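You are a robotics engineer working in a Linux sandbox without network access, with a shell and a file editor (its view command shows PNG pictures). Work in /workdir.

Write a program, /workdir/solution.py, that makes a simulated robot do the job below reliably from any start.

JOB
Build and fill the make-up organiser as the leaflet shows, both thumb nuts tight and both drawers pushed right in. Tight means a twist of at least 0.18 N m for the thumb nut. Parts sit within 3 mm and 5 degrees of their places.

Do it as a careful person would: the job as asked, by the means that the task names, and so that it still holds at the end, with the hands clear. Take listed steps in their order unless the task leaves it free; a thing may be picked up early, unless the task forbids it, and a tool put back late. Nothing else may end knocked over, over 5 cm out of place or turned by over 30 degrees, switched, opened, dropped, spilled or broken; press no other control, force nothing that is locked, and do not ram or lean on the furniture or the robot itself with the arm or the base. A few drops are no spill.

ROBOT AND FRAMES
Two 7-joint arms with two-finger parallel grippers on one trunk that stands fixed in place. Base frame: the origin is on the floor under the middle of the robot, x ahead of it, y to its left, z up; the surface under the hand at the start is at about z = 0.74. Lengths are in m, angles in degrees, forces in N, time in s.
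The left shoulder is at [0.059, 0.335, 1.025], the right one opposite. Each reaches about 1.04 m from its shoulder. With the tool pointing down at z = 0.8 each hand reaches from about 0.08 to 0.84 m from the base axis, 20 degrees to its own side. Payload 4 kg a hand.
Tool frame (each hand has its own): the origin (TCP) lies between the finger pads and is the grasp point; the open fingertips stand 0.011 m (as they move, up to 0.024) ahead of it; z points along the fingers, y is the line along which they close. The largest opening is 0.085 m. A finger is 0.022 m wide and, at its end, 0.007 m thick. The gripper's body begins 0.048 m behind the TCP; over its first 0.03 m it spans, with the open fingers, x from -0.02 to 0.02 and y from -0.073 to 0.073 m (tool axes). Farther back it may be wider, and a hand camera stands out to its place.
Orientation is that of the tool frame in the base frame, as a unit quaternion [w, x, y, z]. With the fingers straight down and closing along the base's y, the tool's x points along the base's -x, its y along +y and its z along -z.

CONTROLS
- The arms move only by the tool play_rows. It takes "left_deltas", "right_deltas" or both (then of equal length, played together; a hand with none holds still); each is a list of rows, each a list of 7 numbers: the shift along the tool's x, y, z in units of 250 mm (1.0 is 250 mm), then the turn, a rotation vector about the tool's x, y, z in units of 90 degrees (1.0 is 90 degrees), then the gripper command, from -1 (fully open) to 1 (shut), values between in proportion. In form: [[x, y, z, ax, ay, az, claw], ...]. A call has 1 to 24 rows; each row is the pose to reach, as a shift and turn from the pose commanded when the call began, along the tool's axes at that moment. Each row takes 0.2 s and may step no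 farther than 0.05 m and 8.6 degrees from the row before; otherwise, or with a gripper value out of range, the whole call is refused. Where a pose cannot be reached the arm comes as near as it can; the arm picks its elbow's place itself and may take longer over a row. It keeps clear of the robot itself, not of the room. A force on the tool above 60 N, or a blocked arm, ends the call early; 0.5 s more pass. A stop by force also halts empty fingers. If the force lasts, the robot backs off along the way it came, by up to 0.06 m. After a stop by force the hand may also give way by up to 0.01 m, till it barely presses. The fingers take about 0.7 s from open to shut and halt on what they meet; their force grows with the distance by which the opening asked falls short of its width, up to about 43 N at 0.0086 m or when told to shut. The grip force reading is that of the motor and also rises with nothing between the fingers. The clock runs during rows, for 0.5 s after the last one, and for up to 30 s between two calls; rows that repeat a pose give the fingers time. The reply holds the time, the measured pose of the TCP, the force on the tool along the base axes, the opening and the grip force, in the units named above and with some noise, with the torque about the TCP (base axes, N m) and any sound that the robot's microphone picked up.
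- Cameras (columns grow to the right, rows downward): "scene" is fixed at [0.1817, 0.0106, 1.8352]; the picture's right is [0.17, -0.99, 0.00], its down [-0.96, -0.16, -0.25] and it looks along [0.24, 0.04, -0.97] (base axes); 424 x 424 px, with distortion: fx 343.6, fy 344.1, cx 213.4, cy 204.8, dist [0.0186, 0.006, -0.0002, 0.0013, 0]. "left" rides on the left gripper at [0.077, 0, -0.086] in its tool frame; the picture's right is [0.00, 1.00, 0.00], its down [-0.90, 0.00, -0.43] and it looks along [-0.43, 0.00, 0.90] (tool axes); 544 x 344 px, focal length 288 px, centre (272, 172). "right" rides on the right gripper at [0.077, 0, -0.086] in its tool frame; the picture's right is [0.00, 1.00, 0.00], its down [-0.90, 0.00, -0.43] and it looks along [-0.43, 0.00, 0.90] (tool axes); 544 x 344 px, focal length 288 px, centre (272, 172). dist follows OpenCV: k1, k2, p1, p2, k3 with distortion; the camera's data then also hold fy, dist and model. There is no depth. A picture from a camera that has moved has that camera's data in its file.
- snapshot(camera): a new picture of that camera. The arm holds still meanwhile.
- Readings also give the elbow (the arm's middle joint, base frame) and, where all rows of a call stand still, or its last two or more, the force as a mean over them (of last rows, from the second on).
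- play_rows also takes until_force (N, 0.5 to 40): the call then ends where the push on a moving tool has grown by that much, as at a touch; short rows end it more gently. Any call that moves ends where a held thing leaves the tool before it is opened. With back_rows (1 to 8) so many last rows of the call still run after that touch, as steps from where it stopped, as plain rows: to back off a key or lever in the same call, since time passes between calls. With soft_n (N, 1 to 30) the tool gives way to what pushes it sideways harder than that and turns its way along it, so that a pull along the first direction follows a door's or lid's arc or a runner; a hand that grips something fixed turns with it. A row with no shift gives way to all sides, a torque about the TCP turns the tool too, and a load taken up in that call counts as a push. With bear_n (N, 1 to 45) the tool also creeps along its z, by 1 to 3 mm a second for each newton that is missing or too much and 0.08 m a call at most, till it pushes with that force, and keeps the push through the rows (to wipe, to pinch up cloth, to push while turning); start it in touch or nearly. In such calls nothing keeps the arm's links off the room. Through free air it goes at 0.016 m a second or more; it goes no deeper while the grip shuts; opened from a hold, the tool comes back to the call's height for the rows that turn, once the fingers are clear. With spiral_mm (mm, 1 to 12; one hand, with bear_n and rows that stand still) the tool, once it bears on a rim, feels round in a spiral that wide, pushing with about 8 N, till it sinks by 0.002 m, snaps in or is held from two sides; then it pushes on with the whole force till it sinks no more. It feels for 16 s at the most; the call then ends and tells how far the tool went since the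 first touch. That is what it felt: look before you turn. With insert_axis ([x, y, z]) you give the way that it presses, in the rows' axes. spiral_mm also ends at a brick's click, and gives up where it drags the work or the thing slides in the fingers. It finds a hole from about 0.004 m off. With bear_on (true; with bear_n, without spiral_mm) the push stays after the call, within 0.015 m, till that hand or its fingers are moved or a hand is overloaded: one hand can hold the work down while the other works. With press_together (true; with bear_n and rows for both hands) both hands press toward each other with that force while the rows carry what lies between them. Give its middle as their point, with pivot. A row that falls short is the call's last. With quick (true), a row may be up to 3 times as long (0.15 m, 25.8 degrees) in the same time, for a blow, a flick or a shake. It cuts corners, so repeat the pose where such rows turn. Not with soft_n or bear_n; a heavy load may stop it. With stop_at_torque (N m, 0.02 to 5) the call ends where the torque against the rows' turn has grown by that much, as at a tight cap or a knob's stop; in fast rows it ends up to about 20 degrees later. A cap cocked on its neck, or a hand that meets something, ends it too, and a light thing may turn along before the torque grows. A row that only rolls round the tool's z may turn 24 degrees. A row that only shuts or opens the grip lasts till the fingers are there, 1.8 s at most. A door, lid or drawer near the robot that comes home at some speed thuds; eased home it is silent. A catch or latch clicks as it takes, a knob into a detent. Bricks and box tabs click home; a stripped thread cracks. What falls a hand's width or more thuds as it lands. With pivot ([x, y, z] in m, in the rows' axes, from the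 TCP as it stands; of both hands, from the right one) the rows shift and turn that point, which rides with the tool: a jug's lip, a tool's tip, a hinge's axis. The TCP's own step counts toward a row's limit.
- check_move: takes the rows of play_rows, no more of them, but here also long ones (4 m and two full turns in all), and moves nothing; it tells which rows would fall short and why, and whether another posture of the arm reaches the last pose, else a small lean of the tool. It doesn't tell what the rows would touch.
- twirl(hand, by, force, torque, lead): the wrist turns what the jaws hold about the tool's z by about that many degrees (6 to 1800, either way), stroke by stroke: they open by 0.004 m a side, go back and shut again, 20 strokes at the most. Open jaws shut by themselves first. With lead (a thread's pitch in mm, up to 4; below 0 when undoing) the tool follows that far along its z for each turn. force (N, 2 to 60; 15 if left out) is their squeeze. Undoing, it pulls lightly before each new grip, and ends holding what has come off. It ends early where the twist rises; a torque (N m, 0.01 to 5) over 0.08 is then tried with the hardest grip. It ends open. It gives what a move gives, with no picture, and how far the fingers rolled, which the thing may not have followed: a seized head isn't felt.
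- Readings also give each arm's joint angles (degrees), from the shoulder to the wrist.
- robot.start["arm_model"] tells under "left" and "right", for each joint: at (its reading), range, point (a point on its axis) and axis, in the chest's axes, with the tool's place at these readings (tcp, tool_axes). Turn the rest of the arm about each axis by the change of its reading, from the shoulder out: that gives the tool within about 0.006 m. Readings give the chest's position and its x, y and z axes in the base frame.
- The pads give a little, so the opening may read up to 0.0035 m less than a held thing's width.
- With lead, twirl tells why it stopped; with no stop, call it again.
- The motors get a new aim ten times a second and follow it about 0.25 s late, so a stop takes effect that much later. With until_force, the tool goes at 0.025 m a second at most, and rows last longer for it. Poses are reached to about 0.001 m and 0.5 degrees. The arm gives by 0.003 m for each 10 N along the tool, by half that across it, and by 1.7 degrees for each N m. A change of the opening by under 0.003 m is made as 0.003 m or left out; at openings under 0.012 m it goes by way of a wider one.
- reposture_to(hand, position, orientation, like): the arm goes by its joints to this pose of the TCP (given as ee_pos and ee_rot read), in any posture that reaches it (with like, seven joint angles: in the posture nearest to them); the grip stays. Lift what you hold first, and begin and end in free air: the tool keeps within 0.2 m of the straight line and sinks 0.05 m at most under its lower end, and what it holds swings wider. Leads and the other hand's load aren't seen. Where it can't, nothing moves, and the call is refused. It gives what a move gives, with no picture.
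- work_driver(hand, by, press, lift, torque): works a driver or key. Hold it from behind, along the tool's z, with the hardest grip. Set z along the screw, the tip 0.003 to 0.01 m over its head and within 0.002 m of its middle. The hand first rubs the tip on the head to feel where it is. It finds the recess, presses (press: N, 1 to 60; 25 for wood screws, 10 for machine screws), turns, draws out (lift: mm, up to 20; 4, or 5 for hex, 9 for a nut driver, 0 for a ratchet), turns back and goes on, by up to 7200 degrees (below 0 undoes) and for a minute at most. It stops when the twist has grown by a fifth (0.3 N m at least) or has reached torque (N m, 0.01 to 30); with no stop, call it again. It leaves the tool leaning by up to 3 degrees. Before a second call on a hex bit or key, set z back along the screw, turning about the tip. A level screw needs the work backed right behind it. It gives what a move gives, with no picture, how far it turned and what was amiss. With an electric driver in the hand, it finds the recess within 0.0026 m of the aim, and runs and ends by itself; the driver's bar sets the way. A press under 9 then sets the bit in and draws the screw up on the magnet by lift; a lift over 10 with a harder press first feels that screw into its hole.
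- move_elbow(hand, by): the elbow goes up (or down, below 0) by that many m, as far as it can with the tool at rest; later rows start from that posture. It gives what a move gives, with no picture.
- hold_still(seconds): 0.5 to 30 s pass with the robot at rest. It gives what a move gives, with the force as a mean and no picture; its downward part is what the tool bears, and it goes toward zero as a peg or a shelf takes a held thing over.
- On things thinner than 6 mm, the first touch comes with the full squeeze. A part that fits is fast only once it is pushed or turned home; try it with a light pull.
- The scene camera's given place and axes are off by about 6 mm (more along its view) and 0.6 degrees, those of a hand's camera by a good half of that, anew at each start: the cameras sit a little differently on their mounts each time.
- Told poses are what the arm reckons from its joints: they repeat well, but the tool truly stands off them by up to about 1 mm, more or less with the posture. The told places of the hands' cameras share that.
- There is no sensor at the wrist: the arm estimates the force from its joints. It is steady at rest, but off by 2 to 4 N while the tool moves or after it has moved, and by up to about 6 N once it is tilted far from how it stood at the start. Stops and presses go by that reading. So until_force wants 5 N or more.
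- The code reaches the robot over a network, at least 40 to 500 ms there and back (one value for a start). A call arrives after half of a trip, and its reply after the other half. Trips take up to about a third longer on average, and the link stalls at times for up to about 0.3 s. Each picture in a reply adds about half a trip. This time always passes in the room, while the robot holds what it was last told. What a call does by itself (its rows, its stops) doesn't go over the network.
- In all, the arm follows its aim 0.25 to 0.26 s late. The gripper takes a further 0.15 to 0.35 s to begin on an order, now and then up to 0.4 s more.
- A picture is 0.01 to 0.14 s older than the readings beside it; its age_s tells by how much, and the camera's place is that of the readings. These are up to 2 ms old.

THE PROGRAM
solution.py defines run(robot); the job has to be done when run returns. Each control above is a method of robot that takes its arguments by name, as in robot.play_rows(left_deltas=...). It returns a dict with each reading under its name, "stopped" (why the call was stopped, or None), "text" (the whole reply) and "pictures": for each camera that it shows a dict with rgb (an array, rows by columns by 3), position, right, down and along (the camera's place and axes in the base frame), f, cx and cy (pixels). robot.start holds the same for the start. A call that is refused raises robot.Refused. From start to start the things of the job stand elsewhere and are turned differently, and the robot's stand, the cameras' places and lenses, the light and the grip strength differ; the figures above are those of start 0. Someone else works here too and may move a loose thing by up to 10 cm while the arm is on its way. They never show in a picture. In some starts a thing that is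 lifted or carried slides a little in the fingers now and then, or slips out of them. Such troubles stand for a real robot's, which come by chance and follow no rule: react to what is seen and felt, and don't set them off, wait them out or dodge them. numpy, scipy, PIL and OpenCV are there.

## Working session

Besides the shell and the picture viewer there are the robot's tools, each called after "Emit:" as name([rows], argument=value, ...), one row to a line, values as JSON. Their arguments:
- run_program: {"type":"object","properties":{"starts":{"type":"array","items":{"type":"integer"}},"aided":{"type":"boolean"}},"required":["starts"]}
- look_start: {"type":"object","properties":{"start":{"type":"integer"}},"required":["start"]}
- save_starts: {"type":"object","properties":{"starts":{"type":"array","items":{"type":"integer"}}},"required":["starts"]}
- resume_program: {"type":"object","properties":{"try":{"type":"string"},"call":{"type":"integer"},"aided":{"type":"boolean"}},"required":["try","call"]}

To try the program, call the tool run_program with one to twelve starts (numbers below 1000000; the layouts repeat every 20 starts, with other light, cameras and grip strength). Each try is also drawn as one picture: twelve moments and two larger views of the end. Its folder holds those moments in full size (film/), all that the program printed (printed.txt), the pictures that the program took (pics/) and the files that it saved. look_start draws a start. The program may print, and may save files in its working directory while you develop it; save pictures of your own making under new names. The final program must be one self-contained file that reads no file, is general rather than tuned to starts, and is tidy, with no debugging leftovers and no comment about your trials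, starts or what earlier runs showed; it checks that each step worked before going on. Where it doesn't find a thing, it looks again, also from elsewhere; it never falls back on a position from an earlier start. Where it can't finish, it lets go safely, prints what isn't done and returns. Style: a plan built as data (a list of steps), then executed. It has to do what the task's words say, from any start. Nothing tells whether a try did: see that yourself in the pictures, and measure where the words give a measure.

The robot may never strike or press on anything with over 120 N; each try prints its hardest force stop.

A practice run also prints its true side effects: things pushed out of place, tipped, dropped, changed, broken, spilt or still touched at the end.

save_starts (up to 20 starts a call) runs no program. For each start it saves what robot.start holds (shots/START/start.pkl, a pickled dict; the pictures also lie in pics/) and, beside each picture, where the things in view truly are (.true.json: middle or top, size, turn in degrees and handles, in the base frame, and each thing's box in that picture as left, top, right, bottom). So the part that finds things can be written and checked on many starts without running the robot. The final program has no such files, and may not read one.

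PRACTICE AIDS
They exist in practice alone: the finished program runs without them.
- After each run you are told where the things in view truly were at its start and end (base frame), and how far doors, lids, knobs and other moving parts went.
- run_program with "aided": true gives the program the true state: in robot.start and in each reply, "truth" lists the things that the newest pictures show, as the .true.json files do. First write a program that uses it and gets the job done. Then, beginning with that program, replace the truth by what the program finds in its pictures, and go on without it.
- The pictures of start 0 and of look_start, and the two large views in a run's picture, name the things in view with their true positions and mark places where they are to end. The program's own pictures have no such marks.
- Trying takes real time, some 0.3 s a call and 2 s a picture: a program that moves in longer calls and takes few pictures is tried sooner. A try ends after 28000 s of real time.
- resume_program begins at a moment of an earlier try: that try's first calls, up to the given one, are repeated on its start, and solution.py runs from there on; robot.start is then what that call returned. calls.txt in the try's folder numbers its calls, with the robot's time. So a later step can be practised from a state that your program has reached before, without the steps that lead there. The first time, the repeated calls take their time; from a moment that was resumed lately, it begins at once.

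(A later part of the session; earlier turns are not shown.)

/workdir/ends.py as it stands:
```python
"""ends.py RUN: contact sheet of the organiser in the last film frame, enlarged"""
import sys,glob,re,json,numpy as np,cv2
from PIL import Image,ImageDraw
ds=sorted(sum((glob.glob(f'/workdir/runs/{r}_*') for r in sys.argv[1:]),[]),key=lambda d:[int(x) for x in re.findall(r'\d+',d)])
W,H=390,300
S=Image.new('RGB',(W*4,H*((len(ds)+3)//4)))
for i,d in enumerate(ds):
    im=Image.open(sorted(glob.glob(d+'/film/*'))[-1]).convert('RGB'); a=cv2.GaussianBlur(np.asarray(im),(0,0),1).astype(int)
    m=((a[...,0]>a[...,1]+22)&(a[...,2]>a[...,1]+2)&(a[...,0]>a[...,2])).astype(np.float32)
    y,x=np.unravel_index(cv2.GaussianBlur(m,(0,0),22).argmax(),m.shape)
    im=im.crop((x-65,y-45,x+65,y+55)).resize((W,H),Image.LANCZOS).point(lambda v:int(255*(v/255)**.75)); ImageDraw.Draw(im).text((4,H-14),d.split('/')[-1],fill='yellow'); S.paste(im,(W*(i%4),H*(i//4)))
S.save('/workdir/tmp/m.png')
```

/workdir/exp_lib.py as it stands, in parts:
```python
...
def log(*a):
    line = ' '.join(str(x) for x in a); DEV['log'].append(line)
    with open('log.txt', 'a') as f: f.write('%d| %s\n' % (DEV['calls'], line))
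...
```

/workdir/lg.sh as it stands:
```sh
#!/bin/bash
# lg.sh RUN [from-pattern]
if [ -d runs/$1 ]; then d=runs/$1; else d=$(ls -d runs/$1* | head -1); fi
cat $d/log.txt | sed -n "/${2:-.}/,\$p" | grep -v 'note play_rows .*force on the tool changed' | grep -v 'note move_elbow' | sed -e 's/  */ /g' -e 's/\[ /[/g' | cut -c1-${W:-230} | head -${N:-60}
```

Emit:
run_program(starts=[72,73,74,75,76,77,78,79,80,81,82,83])

```text
start 72: the program ran to its end; ended at 1646 s after 732 calls; force stops 0; side effects: none; picture: runs/031_start72/film.png
truly, at the start (base frame, m): organiser base middle [0.596, 0.194, 0.777], turned -89.0 degrees; stepped wall panel middle [0.633, 0.535, 0.789], turned -84.0 degrees; stepped wall panel middle [0.637, 0.493, 0.789], turned -84.0 degrees; stepped wall panel middle [0.641, 0.451, 0.789], turned -84.0 degrees; stepped wall panel middle [0.645, 0.409, 0.789], turned -84.0 degrees; slotted divider middle [0.578, -0.072, 0.785], turned 175.0 degrees; mirror panel middle [0.574, -0.115, 0.837], turned 175.0 degrees; deck board middle [0.339, 0.132, 0.753], turned -95.0 degrees; small drawer middle [0.413, 0.376, 0.759], turned 123.0 degrees; brush cup middle [0.457, 0.075, 0.789], turned -45.0 degrees; small drawer middle [0.6, 0.634, 0.759], turned -176.0 degrees; brush cup middle [0.552, -0.228, 0.789], turned -130.0 degrees; lipstick middle [0.403, -0.175, 0.781], turned -71.0 degrees; lipstick middle [0.449, -0.168, 0.781], turned -88.0 degrees; lipstick middle [0.437, -0.237, 0.781], turned -87.0 degrees; thumb nut middle [0.35, -0.172, 0.746], turned -14.0 degrees
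truly, at the end (base frame, m): organiser base middle [0.596, 0.194, 0.777], turned -89.0 degrees; stepped wall panel middle [0.595, 0.323, 0.79], turned -89.0 degrees; stepped wall panel middle [0.597, 0.237, 0.79], turned -89.0 degrees; stepped wall panel middle [0.598, 0.151, 0.79], turned -89.0 degrees; stepped wall panel middle [0.6, 0.065, 0.79], turned -89.0 degrees; slotted divider middle [0.605, 0.194, 0.794], turned -89.0 degrees; mirror panel middle [0.649, 0.195, 0.845], turned -89.0 degrees; deck board middle [0.566, 0.194, 0.799], turned 91.0 degrees; small drawer middle [0.568, 0.107, 0.775], turned -89.0 degrees; brush cup middle [0.626, 0.281, 0.805], turned 91.0 degrees; small drawer middle [0.564, 0.279, 0.775], turned -89.0 degrees; brush cup middle [0.629, 0.109, 0.805], turned -89.0 degrees; lipstick middle [0.565, 0.22, 0.789], turned 1.0 degrees; lipstick middle [0.565, 0.194, 0.789], turned -89.0 degrees; lipstick middle [0.566, 0.166, 0.789], turned -89.0 degrees; thumb nut middle [0.562, 0.346, 0.808], turned 13.0 degrees

start 73: the program ran to its end; ended at 1555 s after 661 calls; force stops 0; side effects: none; picture: runs/031_start73/film.png
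truly, at the start (base frame, m): organiser base middle [0.517, 0.116, 0.777], turned -83.0 degrees; stepped wall panel middle [0.57, 0.494, 0.789], turned -58.0 degrees; stepped wall panel middle [0.593, 0.458, 0.789], turned -58.0 degrees; stepped wall panel middle [0.615, 0.423, 0.789], turned -58.0 degrees; stepped wall panel middle [0.638, 0.387, 0.789], turned -58.0 degrees; slotted divider middle [0.5, -0.103, 0.785], turned -180.0 degrees; mirror panel middle [0.5, -0.147, 0.837], turned -180.0 degrees; deck board middle [0.345, 0.131, 0.753], turned -93.0 degrees; small drawer middle [0.35, 0.422, 0.759], turned -9.0 degrees; brush cup middle [0.544, -0.263, 0.789], turned 126.0 degrees; small drawer middle [0.433, 0.615, 0.759], turned -120.0 degrees; brush cup middle [0.54, -0.394, 0.789], turned -93.0 degrees; lipstick middle [0.408, -0.338, 0.781], turned -73.0 degrees; lipstick middle [0.439, -0.212, 0.781], turned -101.0 degrees; lipstick middle [0.442, -0.297, 0.781], turned -62.0 degrees; thumb nut middle [0.321, -0.155, 0.746], turned 128.0 degrees
truly, at the end (base frame, m): organiser base middle [0.517, 0.116, 0.777], turned -83.0 degrees; stepped wall panel middle [0.502, 0.244, 0.79], turned -83.0 degrees; stepped wall panel middle [0.513, 0.159, 0.79], turned -83.0 degrees; stepped wall panel middle [0.523, 0.074, 0.79], turned -83.0 degrees; stepped wall panel middle [0.534, -0.012, 0.79], turned -83.0 degrees; slotted divider middle [0.525, 0.117, 0.794], turned 97.0 degrees; mirror panel middle [0.569, 0.122, 0.845], turned -83.0 degrees; deck board middle [0.486, 0.112, 0.799], turned -83.0 degrees; brush cup middle [0.558, 0.035, 0.805], turned 97.0 degrees; small drawer middle [0.476, 0.198, 0.775], turned -83.0 degrees; brush cup middle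 [0.538, 0.206, 0.805], turned -83.0 degrees; lipstick middle [0.483, 0.139, 0.789], turned 7.0 degrees; lipstick middle [0.486, 0.112, 0.789], turned -83.0 degrees; lipstick middle [0.489, 0.085, 0.789], turned 7.0 degrees; thumb nut middle [0.468, 0.263, 0.808], turned 163.0 degrees; thumb nut middle [0.505, -0.038, 0.808], turned -80.0 degrees

start 74: the program ran to its end; ended at 1650 s after 703 calls; force stops 0; side effects: none; picture: runs/031_start74/film.png
truly, at the start (base frame, m): organiser base middle [0.582, 0.089, 0.777], turned -89.0 degrees; stepped wall panel middle [0.642, 0.489, 0.789], turned -106.0 degrees; stepped wall panel middle [0.63, 0.448, 0.789], turned -106.0 degrees; stepped wall panel middle [0.619, 0.408, 0.789], turned -106.0 degrees; stepped wall panel middle [0.607, 0.368, 0.789], turned -106.0 degrees; slotted divider middle [0.557, -0.14, 0.785], turned 176.0 degrees; mirror panel middle [0.554, -0.184, 0.837], turned 176.0 degrees; deck board middle [0.413, 0.083, 0.753], turned -87.0 degrees; small drawer middle [0.464, 0.391, 0.759], turned 22.0 degrees; brush cup middle [0.544, -0.349, 0.789], turned 72.0 degrees; small drawer middle [0.417, 0.523, 0.759], turned 46.0 degrees; brush cup middle [0.827, -0.123, 0.789], turned 19.0 degrees; lipstick middle [0.452, -0.261, 0.781], turned -113.0 degrees; lipstick middle [0.577, -0.254, 0.781], turned -118.0 degrees; lipstick middle [0.621, -0.354, 0.781], turned -83.0 degrees; thumb nut middle [0.623, -0.257, 0.746], turned 125.0 degrees
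truly, at the end (base frame, m): organiser base middle [0.582, 0.089, 0.777], turned -89.0 degrees; stepped wall panel middle [0.58, 0.218, 0.79], turned -89.0 degrees; stepped wall panel middle [0.582, 0.132, 0.79], turned -89.0 degrees; stepped wall panel middle [0.584, 0.046, 0.79], turned -89.0 degrees; stepped wall panel middle [0.586, -0.04, 0.79], turned -89.0 degrees; slotted divider middle [0.59, 0.089, 0.793], turned 91.0 degrees; mirror panel middle [0.634, 0.09, 0.845], turned -89.0 degrees; deck board middle [0.551, 0.088, 0.799], turned -89.0 degrees; small drawer middle [0.553, 0.002, 0.775], turned -89.0 degrees; brush cup middle [0.61, 0.176, 0.805], turned 91.0 degrees; small drawer middle [0.549, 0.174, 0.775], turned -89.0 degrees; brush cup middle [0.614, 0.004, 0.805], turned 92.0 degrees; lipstick middle [0.55, 0.115, 0.789], turned -88.0 degrees; lipstick middle [0.551, 0.088, 0.789], turned -89.0 degrees; lipstick middle [0.552, 0.061, 0.789], turned 1.0 degrees; thumb nut middle [0.547, 0.24, 0.808], turned 78.0 degrees

start 75: the program ran to its end; ended at 1781 s after 777 calls; force stops 0; side effects: none; picture: runs/031_start75/film.png
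truly, at the start (base frame, m): organiser base middle [0.668, -0.038, 0.777], turned 85.0 degrees; stepped wall panel middle [0.701, 0.334, 0.789], turned -65.0 degrees; stepped wall panel middle [0.718, 0.296, 0.789], turned -65.0 degrees; stepped wall panel middle [0.736, 0.258, 0.789], turned -65.0 degrees; stepped wall panel middle [0.754, 0.22, 0.789], turned -65.0 degrees; slotted divider middle [0.601, -0.259, 0.785], turned -180.0 degrees; mirror panel middle [0.602, -0.303, 0.837], turned -180.0 degrees; deck board middle [0.451, -0.035, 0.753], turned -83.0 degrees; small drawer middle [0.531, 0.284, 0.759], turned -103.0 degrees; brush cup middle [0.561, -0.514, 0.789], turned 20.0 degrees; small drawer middle [0.474, 0.433, 0.759], turned -76.0 degrees; brush cup middle [0.837, -0.503, 0.789], turned 110.0 degrees; lipstick middle [0.433, -0.39, 0.781], turned -53.0 degrees; lipstick middle [0.503, -0.369, 0.781], turned -83.0 degrees; lipstick middle [0.464, -0.337, 0.781], turned -66.0 degrees; thumb nut middle [0.591, -0.386, 0.746], turned -24.0 degrees
truly, at the end (base frame, m): organiser base middle [0.668, -0.038, 0.777], turned 85.0 degrees; stepped wall panel middle [0.664, -0.08, 0.79], turned 86.0 degrees; stepped wall panel middle [0.671, 0.005, 0.79], turned 86.0 degrees; stepped wall panel middle [0.657, -0.166, 0.79], turned 86.0 degrees; stepped wall panel middle [0.678, 0.091, 0.79], turned 86.0 degrees; slotted divider middle [0.66, -0.037, 0.794], turned 85.0 degrees; mirror panel middle [0.617, -0.034, 0.845], turned 86.0 degrees; deck board middle [0.7, -0.039, 0.799], turned -95.0 degrees; small drawer middle [0.706, 0.045, 0.775], turned 85.0 degrees; brush cup middle [0.632, -0.121, 0.805], turned 86.0 degrees; brush cup middle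 [0.644, 0.051, 0.805], turned 86.0 degrees; lipstick middle [0.697, -0.066, 0.789], turned -5.0 degrees; lipstick middle [0.699, -0.04, 0.789], turned -94.0 degrees; lipstick middle [0.702, -0.013, 0.789], turned -95.0 degrees; thumb nut middle [0.687, -0.192, 0.808], turned -25.0 degrees; thumb nut middle [0.712, 0.111, 0.808], turned -144.0 degrees

start 76: the program ran to its end; ended at 1833 s after 684 calls; force stops 0; side effects: none; picture: runs/031_start76/film.png
truly, at the start (base frame, m): organiser base middle [0.559, 0.081, 0.777], turned -95.0 degrees; stepped wall panel middle [0.658, 0.426, 0.789], turned -93.0 degrees; stepped wall panel middle [0.656, 0.384, 0.789], turned -93.0 degrees; stepped wall panel middle [0.654, 0.342, 0.789], turned -93.0 degrees; stepped wall panel middle [0.652, 0.3, 0.789], turned -93.0 degrees; slotted divider middle [0.504, -0.168, 0.785], turned 180.0 degrees; mirror panel middle [0.504, -0.212, 0.837], turned 180.0 degrees; deck board middle [0.413, 0.067, 0.753], turned -92.0 degrees; small drawer middle [0.391, 0.361, 0.759], turned 161.0 degrees; brush cup middle [0.71, -0.303, 0.789], turned 99.0 degrees; small drawer middle [0.457, 0.477, 0.759], turned -56.0 degrees; brush cup middle [0.39, -0.476, 0.789], turned 93.0 degrees; lipstick middle [0.542, -0.385, 0.781], turned -82.0 degrees; lipstick middle [0.51, -0.283, 0.781], turned -67.0 degrees; lipstick middle [0.559, -0.318, 0.781], turned -73.0 degrees; thumb nut middle [0.327, -0.215, 0.746], turned 175.0 degrees
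truly, at the end (base frame, m): organiser base middle [0.559, 0.081, 0.777], turned -95.0 degrees; stepped wall panel middle [0.572, 0.209, 0.79], turned -95.0 degrees; stepped wall panel middle [0.564, 0.124, 0.79], turned -95.0 degrees; stepped wall panel middle [0.557, 0.038, 0.79], turned -95.0 degrees; stepped wall panel middle [0.549, -0.048, 0.79], turned -95.0 degrees; slotted divider middle [0.568, 0.08, 0.793], turned 85.0 degrees; mirror panel middle [0.611, 0.076, 0.845], turned -95.0 degrees; deck board middle [0.528, 0.083, 0.799], turned -95.0 degrees; small drawer middle [0.521, -0.002, 0.775], turned -95.0 degrees; brush cup middle [0.582, -0.008, 0.805], turned 85.0 degrees; small drawer middle [0.536, 0.169, 0.775], turned -95.0 degrees; brush cup middle [0.597, 0.164, 0.805], turned 85.0 degrees; lipstick middle [0.53, 0.11, 0.789], turned -5.0 degrees; lipstick middle [0.529, 0.084, 0.789], turned -5.0 degrees; lipstick middle [0.526, 0.057, 0.789], turned -6.0 degrees; thumb nut middle [0.542, 0.235, 0.808], turned -151.0 degrees

start 77: the program ran to its end; ended at 1538 s after 700 calls; force stops 0; side effects: none; picture: runs/031_start77/film.png
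truly, at the start (base frame, m): organiser base middle [0.461, 0.042, 0.777], turned -93.0 degrees; stepped wall panel middle [0.487, 0.439, 0.789], turned -73.0 degrees; stepped wall panel middle [0.499, 0.399, 0.789], turned -73.0 degrees; stepped wall panel middle [0.511, 0.359, 0.789], turned -73.0 degrees; stepped wall panel middle [0.524, 0.318, 0.789], turned -73.0 degrees; slotted divider middle [0.349, -0.194, 0.785], turned 173.0 degrees; mirror panel middle [0.343, -0.238, 0.837], turned 173.0 degrees; deck board middle [0.25, 0.036, 0.753], turned -92.0 degrees; small drawer middle [0.284, 0.3, 0.759], turned 101.0 degrees; brush cup middle [0.389, -0.549, 0.789], turned -3.0 degrees; small drawer middle [0.332, 0.429, 0.759], turned -102.0 degrees; brush cup middle [0.556, -0.438, 0.789], turned -73.0 degrees; lipstick middle [0.465, -0.427, 0.781], turned -122.0 degrees; lipstick middle [0.267, -0.304, 0.781], turned -58.0 degrees; lipstick middle [0.4, -0.325, 0.781], turned -74.0 degrees; thumb nut middle [0.271, -0.379, 0.746], turned 180.0 degrees
truly, at the end (base frame, m): organiser base middle [0.461, 0.042, 0.777], turned -93.0 degrees; stepped wall panel middle [0.469, 0.171, 0.79], turned -93.0 degrees; stepped wall panel middle [0.464, 0.085, 0.79], turned -93.0 degrees; stepped wall panel middle [0.46, -0.001, 0.79], turned -93.0 degrees; stepped wall panel middle [0.455, -0.087, 0.79], turned -93.0 degrees; slotted divider middle [0.469, 0.042, 0.794], turned 87.0 degrees; mirror panel middle [0.513, 0.039, 0.845], turned -93.0 degrees; deck board middle [0.43, 0.044, 0.799], turned -93.0 degrees; small drawer middle [0.425, -0.042, 0.775], turned -93.0 degrees; brush cup middle [0.496, 0.127, 0.805], turned 87.0 degrees; small drawer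 middle [0.435, 0.13, 0.775], turned -93.0 degrees; brush cup middle [0.486, -0.044, 0.805], turned -94.0 degrees; lipstick middle [0.432, 0.071, 0.789], turned -3.0 degrees; lipstick middle [0.43, 0.045, 0.789], turned -3.0 degrees; lipstick middle [0.429, 0.017, 0.789], turned -3.0 degrees; thumb nut middle [0.421, -0.108, 0.808], turned 159.0 degrees

start 78: the program ran to its end; ended at 1460 s after 682 calls; force stops 0; side effects: none; picture: runs/031_start78/film.png
truly, at the start (base frame, m): organiser base middle [0.568, 0.033, 0.777], turned -93.0 degrees; stepped wall panel middle [0.666, 0.434, 0.789], turned -89.0 degrees; stepped wall panel middle [0.667, 0.392, 0.789], turned -89.0 degrees; stepped wall panel middle [0.668, 0.35, 0.789], turned -89.0 degrees; stepped wall panel middle [0.669, 0.308, 0.789], turned -89.0 degrees; slotted divider middle [0.513, -0.197, 0.785], turned 173.0 degrees; mirror panel middle [0.508, -0.24, 0.837], turned 173.0 degrees; deck board middle [0.442, 0.038, 0.753], turned -90.0 degrees; small drawer middle [0.504, 0.314, 0.759], turned -85.0 degrees; brush cup middle [0.601, -0.327, 0.789], turned -78.0 degrees; small drawer middle [0.432, 0.462, 0.759], turned 18.0 degrees; brush cup middle [0.691, 0.051, 0.789], turned 81.0 degrees; lipstick middle [0.381, -0.304, 0.781], turned -76.0 degrees; lipstick middle [0.545, -0.362, 0.781], turned -120.0 degrees; lipstick middle [0.555, -0.403, 0.781], turned -75.0 degrees; thumb nut middle [0.441, -0.317, 0.746], turned 70.0 degrees
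truly, at the end (base frame, m): organiser base middle [0.568, 0.033, 0.777], turned -93.0 degrees; stepped wall panel middle [0.575, 0.162, 0.79], turned -93.0 degrees; stepped wall panel middle [0.571, 0.076, 0.79], turned -93.0 degrees; stepped wall panel middle [0.567, -0.009, 0.79], turned -93.0 degrees; stepped wall panel middle [0.563, -0.095, 0.79], turned -93.0 degrees; slotted divider middle [0.576, 0.033, 0.794], turned 87.0 degrees; mirror panel middle [0.62, 0.031, 0.845], turned -93.0 degrees; deck board middle [0.536, 0.035, 0.799], turned -93.0 degrees; small drawer middle [0.541, 0.12, 0.775], turned -93.0 degrees; brush cup middle [0.602, 0.118, 0.805], turned -93.0 degrees; small drawer middle [0.533, -0.051, 0.775], turned -93.0 degrees; brush cup middle [0.594, -0.053, 0.805], turned 87.0 degrees; lipstick middle [0.538, 0.062, 0.789], turned -3.0 degrees; lipstick middle [0.537, 0.035, 0.789], turned -93.0 degrees; lipstick middle [0.535, 0.008, 0.789], turned -3.0 degrees; thumb nut middle [0.544, 0.187, 0.808], turned 92.0 degrees

start 79: the program ran to its end; ended at 1950 s after 870 calls; force stops 0; side effects: none; picture: runs/031_start79/film.png
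truly, at the start (base frame, m): organiser base middle [0.614, 0.146, 0.777], turned -102.0 degrees; stepped wall panel middle [0.616, 0.503, 0.789], turned -69.0 degrees; stepped wall panel middle [0.631, 0.464, 0.789], turned -69.0 degrees; stepped wall panel middle [0.646, 0.425, 0.789], turned -69.0 degrees; stepped wall panel middle [0.661, 0.386, 0.789], turned -69.0 degrees; slotted divider middle [0.539, -0.11, 0.785], turned 177.0 degrees; mirror panel middle [0.537, -0.154, 0.837], turned 177.0 degrees; deck board middle [0.417, 0.101, 0.753], turned -94.0 degrees; small drawer middle [0.415, 0.358, 0.759], turned -9.0 degrees; brush cup middle [0.688, -0.263, 0.789], turned -119.0 degrees; small drawer middle [0.505, 0.503, 0.759], turned -88.0 degrees; brush cup middle [0.653, -0.362, 0.789], turned -139.0 degrees; lipstick middle [0.56, -0.274, 0.781], turned -66.0 degrees; lipstick middle [0.435, -0.218, 0.781], turned -61.0 degrees; lipstick middle [0.384, -0.215, 0.781], turned -104.0 degrees; thumb nut middle [0.362, -0.157, 0.746], turned 110.0 degrees
truly, at the end (base frame, m): organiser base middle [0.614, 0.146, 0.777], turned -102.0 degrees; stepped wall panel middle [0.624, 0.188, 0.79], turned -102.0 degrees; stepped wall panel middle [0.606, 0.104, 0.79], turned -102.0 degrees; stepped wall panel middle [0.589, 0.02, 0.79], turned -102.0 degrees; slotted divider middle [0.622, 0.145, 0.793], turned -102.0 degrees; mirror panel middle [0.665, 0.136, 0.845], turned -102.0 degrees; deck board middle [0.584, 0.153, 0.799], turned -102.0 degrees; small drawer middle [0.566, 0.068, 0.775], turned -102.0 degrees; brush cup middle [0.626, 0.057, 0.805], turned -102.0 degrees; small drawer middle [0.601, 0.237, 0.775], turned -102.0 degrees; brush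 cup middle [0.661, 0.225, 0.805], turned -102.0 degrees; lipstick middle [0.589, 0.179, 0.789], turned -11.0 degrees; lipstick middle [0.584, 0.152, 0.789], turned -12.0 degrees; lipstick middle [0.578, 0.126, 0.789], turned -102.0 degrees; thumb nut middle [0.552, 0.004, 0.808], turned -78.0 degrees

start 80: the program ran to its end; ended at 1484 s after 676 calls; force stops 0; side effects: none; picture: runs/031_start80/film.png
truly, at the start (base frame, m): organiser base middle [0.516, 0.152, 0.777], turned -72.0 degrees; stepped wall panel middle [0.53, 0.519, 0.789], turned -92.0 degrees; stepped wall panel middle [0.528, 0.477, 0.789], turned -92.0 degrees; stepped wall panel middle [0.526, 0.435, 0.789], turned -92.0 degrees; stepped wall panel middle [0.525, 0.393, 0.789], turned -92.0 degrees; slotted divider middle [0.401, -0.083, 0.785], turned 174.0 degrees; mirror panel middle [0.397, -0.127, 0.837], turned 174.0 degrees; deck board middle [0.322, 0.13, 0.753], turned -89.0 degrees; small drawer middle [0.305, 0.366, 0.759], turned -179.0 degrees; brush cup middle [0.581, -0.343, 0.789], turned 154.0 degrees; small drawer middle [0.341, 0.492, 0.759], turned -13.0 degrees; brush cup middle [0.682, -0.169, 0.789], turned 88.0 degrees; lipstick middle [0.442, -0.344, 0.781], turned -57.0 degrees; lipstick middle [0.415, -0.219, 0.781], turned -77.0 degrees; lipstick middle [0.485, -0.287, 0.781], turned -112.0 degrees; thumb nut middle [0.292, -0.223, 0.746], turned -7.0 degrees
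truly, at the end (base frame, m): organiser base middle [0.516, 0.152, 0.777], turned -72.0 degrees; stepped wall panel middle [0.478, 0.276, 0.79], turned -72.0 degrees; stepped wall panel middle [0.504, 0.193, 0.79], turned -72.0 degrees; stepped wall panel middle [0.53, 0.111, 0.79], turned -73.0 degrees; stepped wall panel middle [0.556, 0.029, 0.79], turned -72.0 degrees; slotted divider middle [0.523, 0.155, 0.793], turned -73.0 degrees; mirror panel middle [0.565, 0.168, 0.845], turned -72.0 degrees; deck board middle [0.486, 0.142, 0.799], turned -72.0 degrees; brush cup middle [0.569, 0.079, 0.805], turned 107.0 degrees; small drawer middle [0.46, 0.225, 0.775], turned -72.0 degrees; brush cup middle [0.519, 0.244, 0.805], turned 108.0 degrees; lipstick middle [0.478, 0.169, 0.789], turned 18.0 degrees; lipstick middle [0.486, 0.142, 0.789], turned -73.0 degrees; lipstick middle [0.494, 0.117, 0.789], turned -72.0 degrees; thumb nut middle [0.44, 0.288, 0.808], turned 33.0 degrees; panel rack middle [0.526, 0.456, 0.754], turned -92.0 degrees

start 81: the program ran to its end; ended at 1475 s after 692 calls; force stops 0; side effects: none; picture: runs/031_start81/film.png
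truly, at the start (base frame, m): organiser base middle [0.599, 0.084, 0.777], turned 105.0 degrees; stepped wall panel middle [0.648, 0.439, 0.789], turned -118.0 degrees; stepped wall panel middle [0.628, 0.402, 0.789], turned -118.0 degrees; stepped wall panel middle [0.608, 0.365, 0.789], turned -118.0 degrees; stepped wall panel middle [0.588, 0.328, 0.789], turned -118.0 degrees; slotted divider middle [0.516, -0.144, 0.785], turned 176.0 degrees; mirror panel middle [0.513, -0.188, 0.837], turned 176.0 degrees; deck board middle [0.395, 0.11, 0.753], turned -85.0 degrees; small drawer middle [0.453, 0.369, 0.759], turned -154.0 degrees; brush cup middle [0.437, -0.275, 0.789], turned -94.0 degrees; small drawer middle [0.412, 0.506, 0.759], turned -35.0 degrees; brush cup middle [0.639, -0.262, 0.789], turned -158.0 degrees; lipstick middle [0.582, -0.354, 0.781], turned -108.0 degrees; lipstick middle [0.549, -0.286, 0.781], turned -87.0 degrees; lipstick middle [0.448, -0.342, 0.781], turned -86.0 degrees; thumb nut middle [0.378, -0.237, 0.746], turned 46.0 degrees
truly, at the end (base frame, m): organiser base middle [0.599, 0.084, 0.777], turned 105.0 degrees; stepped wall panel middle [0.632, -0.041, 0.79], turned 105.0 degrees; stepped wall panel middle [0.609, 0.042, 0.79], turned 105.0 degrees; stepped wall panel middle [0.586, 0.125, 0.79], turned 105.0 degrees; stepped wall panel middle [0.564, 0.208, 0.79], turned 106.0 degrees; slotted divider middle [0.591, 0.082, 0.793], turned 105.0 degrees; mirror panel middle [0.549, 0.07, 0.845], turned 105.0 degrees; deck board middle [0.629, 0.093, 0.799], turned -75.0 degrees; small drawer middle [0.651, 0.01, 0.775], turned 105.0 degrees; brush cup middle [0.593, -0.007, 0.805], turned -75.0 degrees; small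 drawer middle [0.606, 0.175, 0.775], turned 105.0 degrees; brush cup middle [0.547, 0.16, 0.805], turned -75.0 degrees; lipstick middle [0.636, 0.066, 0.789], turned -75.0 degrees; lipstick middle [0.629, 0.092, 0.789], turned -74.0 degrees; lipstick middle [0.622, 0.118, 0.789], turned -75.0 degrees; thumb nut middle [0.669, -0.054, 0.808], turned 35.0 degrees

start 82: the program ran to its end; ended at 1345 s after 588 calls; force stops 0; side effects: none; picture: runs/031_start82/film.png
truly, at the start (base frame, m): organiser base middle [0.532, 0.052, 0.777], turned -90.0 degrees; stepped wall panel middle [0.631, 0.476, 0.789], turned -81.0 degrees; stepped wall panel middle [0.637, 0.435, 0.789], turned -81.0 degrees; stepped wall panel middle [0.644, 0.393, 0.789], turned -81.0 degrees; stepped wall panel middle [0.65, 0.352, 0.789], turned -81.0 degrees; slotted divider middle [0.5, -0.153, 0.785], turned -180.0 degrees; mirror panel middle [0.5, -0.197, 0.837], turned -180.0 degrees; deck board middle [0.335, 0.126, 0.753], turned -89.0 degrees; small drawer middle [0.496, 0.343, 0.759], turned -49.0 degrees; brush cup middle [0.702, -0.27, 0.789], turned -32.0 degrees; small drawer middle [0.357, 0.433, 0.759], turned 150.0 degrees; brush cup middle [0.514, -0.288, 0.789], turned -27.0 degrees; lipstick middle [0.367, -0.343, 0.781], turned -64.0 degrees; lipstick middle [0.41, -0.241, 0.781], turned -86.0 degrees; lipstick middle [0.489, -0.359, 0.781], turned -86.0 degrees; thumb nut middle [0.343, -0.238, 0.746], turned -25.0 degrees
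truly, at the end (base frame, m): organiser base middle [0.531, 0.052, 0.777], turned -90.0 degrees; stepped wall panel middle [0.533, 0.181, 0.79], turned -91.0 degrees; stepped wall panel middle [0.533, 0.095, 0.79], turned -90.0 degrees; stepped wall panel middle [0.533, 0.009, 0.79], turned -90.0 degrees; stepped wall panel middle [0.532, -0.077, 0.79], turned -90.0 degrees; slotted divider middle [0.54, 0.052, 0.794], turned 90.0 degrees; mirror panel middle [0.584, 0.052, 0.845], turned -90.0 degrees; deck board middle [0.5, 0.053, 0.799], turned -90.0 degrees; small drawer middle [0.501, 0.138, 0.775], turned -90.0 degrees; brush cup middle [0.702, -0.27, 0.789], turned -32.0 degrees; small drawer middle [0.373, 0.446, 0.776], turned 154.0 degrees; brush cup middle [0.514, -0.288, 0.789], turned -27.0 degrees; lipstick middle [0.367, -0.343, 0.781], turned -64.0 degrees; lipstick middle [0.41, -0.241, 0.781], turned -86.0 degrees; lipstick middle [0.489, -0.359, 0.781], turned -86.0 degrees; thumb nut middle [0.501, 0.204, 0.808], turned -68.0 degrees
drawer 2 Trouble('there is no free way for the left hand')

start 83: the program ran to its end; ended at 1563 s after 734 calls; force stops 0; side effects: none; picture: runs/031_start83/film.png
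truly, at the start (base frame, m): organiser base middle [0.594, -0.019, 0.777], turned -104.0 degrees; stepped wall panel middle [0.591, 0.342, 0.789], turned -72.0 degrees; stepped wall panel middle [0.604, 0.302, 0.789], turned -72.0 degrees; stepped wall panel middle [0.617, 0.262, 0.789], turned -72.0 degrees; stepped wall panel middle [0.63, 0.222, 0.789], turned -72.0 degrees; slotted divider middle [0.57, -0.255, 0.785], turned -180.0 degrees; mirror panel middle [0.57, -0.299, 0.837], turned -180.0 degrees; deck board middle [0.381, -0.064, 0.753], turned -92.0 degrees; small drawer middle [0.462, 0.319, 0.759], turned -110.0 degrees; brush cup middle [0.402, -0.458, 0.789], turned -68.0 degrees; small drawer middle [0.574, 0.494, 0.759], turned -147.0 degrees; brush cup middle [0.616, -0.385, 0.789], turned -137.0 degrees; lipstick middle [0.422, -0.362, 0.781], turned -58.0 degrees; lipstick middle [0.538, -0.394, 0.781], turned -70.0 degrees; lipstick middle [0.489, -0.362, 0.781], turned -96.0 degrees; thumb nut middle [0.367, -0.324, 0.746], turned -106.0 degrees
truly, at the end (base frame, m): organiser base middle [0.594, -0.019, 0.777], turned -104.0 degrees; stepped wall panel middle [0.627, 0.105, 0.79], turned -104.0 degrees; stepped wall panel middle [0.606, 0.022, 0.79], turned -105.0 degrees; stepped wall panel middle [0.585, -0.061, 0.79], turned -104.0 degrees; stepped wall panel middle [0.563, -0.145, 0.79], turned -104.0 degrees; slotted divider middle [0.602, -0.021, 0.794], turned 76.0 degrees; mirror panel middle [0.645, -0.033, 0.845], turned -104.0 degrees; deck board middle [0.564, -0.012, 0.799], turned -104.0 degrees; small drawer middle [0.586, 0.071, 0.775], turned -104.0 degrees; brush cup middle [0.602, -0.11, 0.805], turned -104.0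 degrees; small drawer middle [0.543, -0.095, 0.775], turned -104.0 degrees; brush cup middle [0.645, 0.056, 0.805], turned -104.0 degrees; lipstick middle [0.571, 0.014, 0.789], turned -15.0 degrees; lipstick middle [0.563, -0.012, 0.789], turned -14.0 degrees; lipstick middle [0.557, -0.038, 0.789], turned -105.0 degrees; thumb nut middle [0.527, -0.159, 0.808], turned -117.0 degrees
```

```bash
cd /workdir && cat > tr.sh <<'EOF'
#!/bin/bash
for d in runs/$1_*; do echo "$(basename $d): $(grep -aE '!!' $d/log.txt | sed -e 's/^[0-9]*| //' -e 's/!! //' -e 's/trouble //' -e 's/\[.*//' -e 's/arm was stopped: stopped in row [0-9]* ([a-z]* hand)//' | grep -v 'on purpose' | cut -c1-50 | uniq -c | sed -e 's/^ *1 //' -e 's/^ *//' | tr '\n' '|' | cut -c1-${W:-420})"; done
EOF
chmod +x tr.sh; ./tr.sh 031; N=50 W=170 ./lg.sh 031_start82 "checkpoint drawer 2"; python ends.py 031
```

```text
031_start72: the nut isn't where it was|
031_start73: 
031_start74: 
031_start75: the nut isn't where it was|
031_start76: 
031_start77: 
031_start78: 
031_start79: wall 1 doesn't stand as it was put|wall 2 doesn't stand as it was put|the fingers met something on their way to the draw|
031_start80: 
031_start81: 
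031_start82: the left : the held thing left the tool; the comma|the drawer has turned in the fingers|the left arm didn't get where it should|10 there is no free way for the left hand|
031_start83: 2 the fingers didn't close on the drawer|
525| == checkpoint drawer 2 clock 1235.5 real 930
530| refit drawer 0.83 [1.51 -0.66 -0.04 -0. 0.01 -1.23]
534| refit drawer 0.81 [0.07 -0.21 -0.27 0.01 0.01 0.11]
535| grasp left drawer err [0.22 0.36 0.1 0.21 0.12 -0.11] gap 0.0148 15 [0. -42. 36.27 127.28 127.28 0. ]
539| measure drawer 1 0.86 held [-0.17 -0.56 0.92 0.18 0.85 0.47] 0.0148
539| == checkpoint held drawer 2 clock 1256.5 real 940
547| base 0.91 [-0.17 -0.55 -0.02 0.04 0.01 0.07]
547| measure drawer 2 0.83 held [-0.37 -0.93 1.11 0.03 1.18 0.16] 0.0148
548| advance [0. -69. 25.] [0.21 -68.38 24.82 0.1 -0.23 -0.08] [1.4, 0.7, 1.5]
551| base 0.89 [0.09 0.44 0.14 0.07 0. -0.05]
551| no slide 0.81 0.8 [-0. -0.01 0.05 -0.04 -0.02 0.02]
551| measure drawer 2 0.81 held [-0.37 -0.87 1.15 0.05 1.23 0.06] 0.0148
552| advance [0. -69. 0.6] [0.04 -68.69 0.5 0.26 -0.1 -0.06] [0.5, 0.8, 1.6]
555| base 0.9 [-0.52 -0.62 0.03 0.11 0.01 0.45]
555| no slide 0.72 0.68 [0.05 0.84 1.67 -0.32 0.04 0. ]
555| measure drawer 2 0.72 held [-0.61 -0.64 2.29 0.18 1.34 0.11] 0.0148
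556| advance [0. -59. 0.6] [0.28 -59.15 0.56 -0.03 -0.09 0.04] [1.8, 1.1, -0.7]
559| base 0.89 [0.44 0.51 0.08 -0.04 0.01 -0.35]
559| no slide 0.64 0.67 [-0.18 0.06 0.28 -0.04 0.18 -0.07]
559| measure drawer 2 0.64 held [-0.04 -0.85 0.93 0.11 0.93 -0.01] 0.0148
560| advance [0. -41.5 0.6] [-0.09 -41.68 0.06 0.22 0.04 0.06] [-0.1, -0.2, 1.6]
563| base 0.88 [0.43 0.17 -0.18 -0.01 0.03 -0.3 ]
563| no slide 0.58 0.62 [-0.2 -0.02 0.35 -0.02 0.12 0.03]
563| slide? 0.58 0.76 [5.17 0.74 -0.33 -0.16 66.59 0.6 ]
563| measure drawer 2 0.76 held [5.58 0.03 -0.42 -0.07 67.72 0.06] 0.0148
565| !! trouble the drawer has turned in the fingers
565| == checkpoint trouble clock 1302.9 real 980
568| note play_rows left None ['left hand out of reach, approached as far as the arm can: row 6 (row 6: joint 4 at its end (1 is at the shoulder); short by 0.008 m and 6.
568| short left [-8.68 -5.35 -3.78 -1.49 -1.85 -4.81] [34.2, 65.5, 0.7, 145.1, 96.2, 69.0, -36.9]
569| note play_rows left None ['left hand out of reach, approached as far as the arm can: row 1 (row 1: joint 4 at its end (1 is at the shoulder); short by 0.009 m and 4.
569| short left [-7.83 -4.31 -3.2 -1.12 -1.68 -3.88] [22.0, 67.8, -14.5, 145.1, 94.6, 84.3, -35.5]
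570| note play_rows left None ['left hand out of reach, approached as far as the arm can: row 1 (row 1: joint 4, 6 at its end (1 is at the shoulder); short by 0.004 m and
570| short left [-7.34 -3.66 -1.78 -0.25 -1.38 -2.1 ] [-0.2, 81.3, -42.9, 145.4, 91.8, 117.9, -33.4]
573| short left [-5.79 -3.7 -1.87 -0.31 -1.08 -0.5 ] [-0.6, 81.7, -43.4, 145.3, 91.9, 118.4, -31.6]
575| note play_rows left None ['left hand out of reach, approached as far as the arm can: row 1 (row 1: joint 4, 6 at its end (1 is at the shoulder); short by 0.008 m and
575| short left [-5.7 -3.49 -2.09 -0.39 -1.12 -0.44] [-0.6, 81.7, -43.4, 145.4, 91.9, 118.4, -31.7]
577| short left [-5.63 -3.22 -1.98 0.08 -1.02 -0.38] [-0.7, 82.1, -43.5, 145.8, 92.2, 118.9, -32.1]
581| note play_rows left None ['left hand out of reach, approached as far as the arm can: row 1 (row 1: joint 4, 6 at its end (1 is at the shoulder); short by 0.01 m and 
581| short left [-0.36 0.01 50.1 0.03 0.08 -0.14] [-0.3, 81.9, -43.1, 146.1, 92.3, 118.6, -32.7]
582| note play_rows left None ['left hand out of reach, approached as far as the arm can: row 1 (row 1: joint 4, 6 at its end (1 is at the shoulder); short by 0.008 m and
582| short left [-0.27 0.01 50.14 0.03 0.08 -0.14] [-0.3, 81.9, -43.1, 146.1, 92.3, 118.6, -32.7]
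583| note play_rows left None ['left hand out of reach, approached as far as the arm can: row 1 (row 1: joint 4, 6 at its end (1 is at the shoulder); short by 0.008 m and
583| short left [-0.25 0.1 50.09 0.03 0.08 -0.14] [-0.3, 81.9, -43.1, 146.1, 92.3, 118.6, -32.7]
583| !! trouble the left arm didn't get where it should
583| == checkpoint trouble clock 1333.7 real 998
583| !! trouble there is no free way for the left hand
583| == checkpoint trouble clock 1333.7 real 999
583| !! trouble there is no free way for the left hand
583| == checkpoint trouble clock 1333.7 real 999
583| !! trouble there is no free way for the left hand
```

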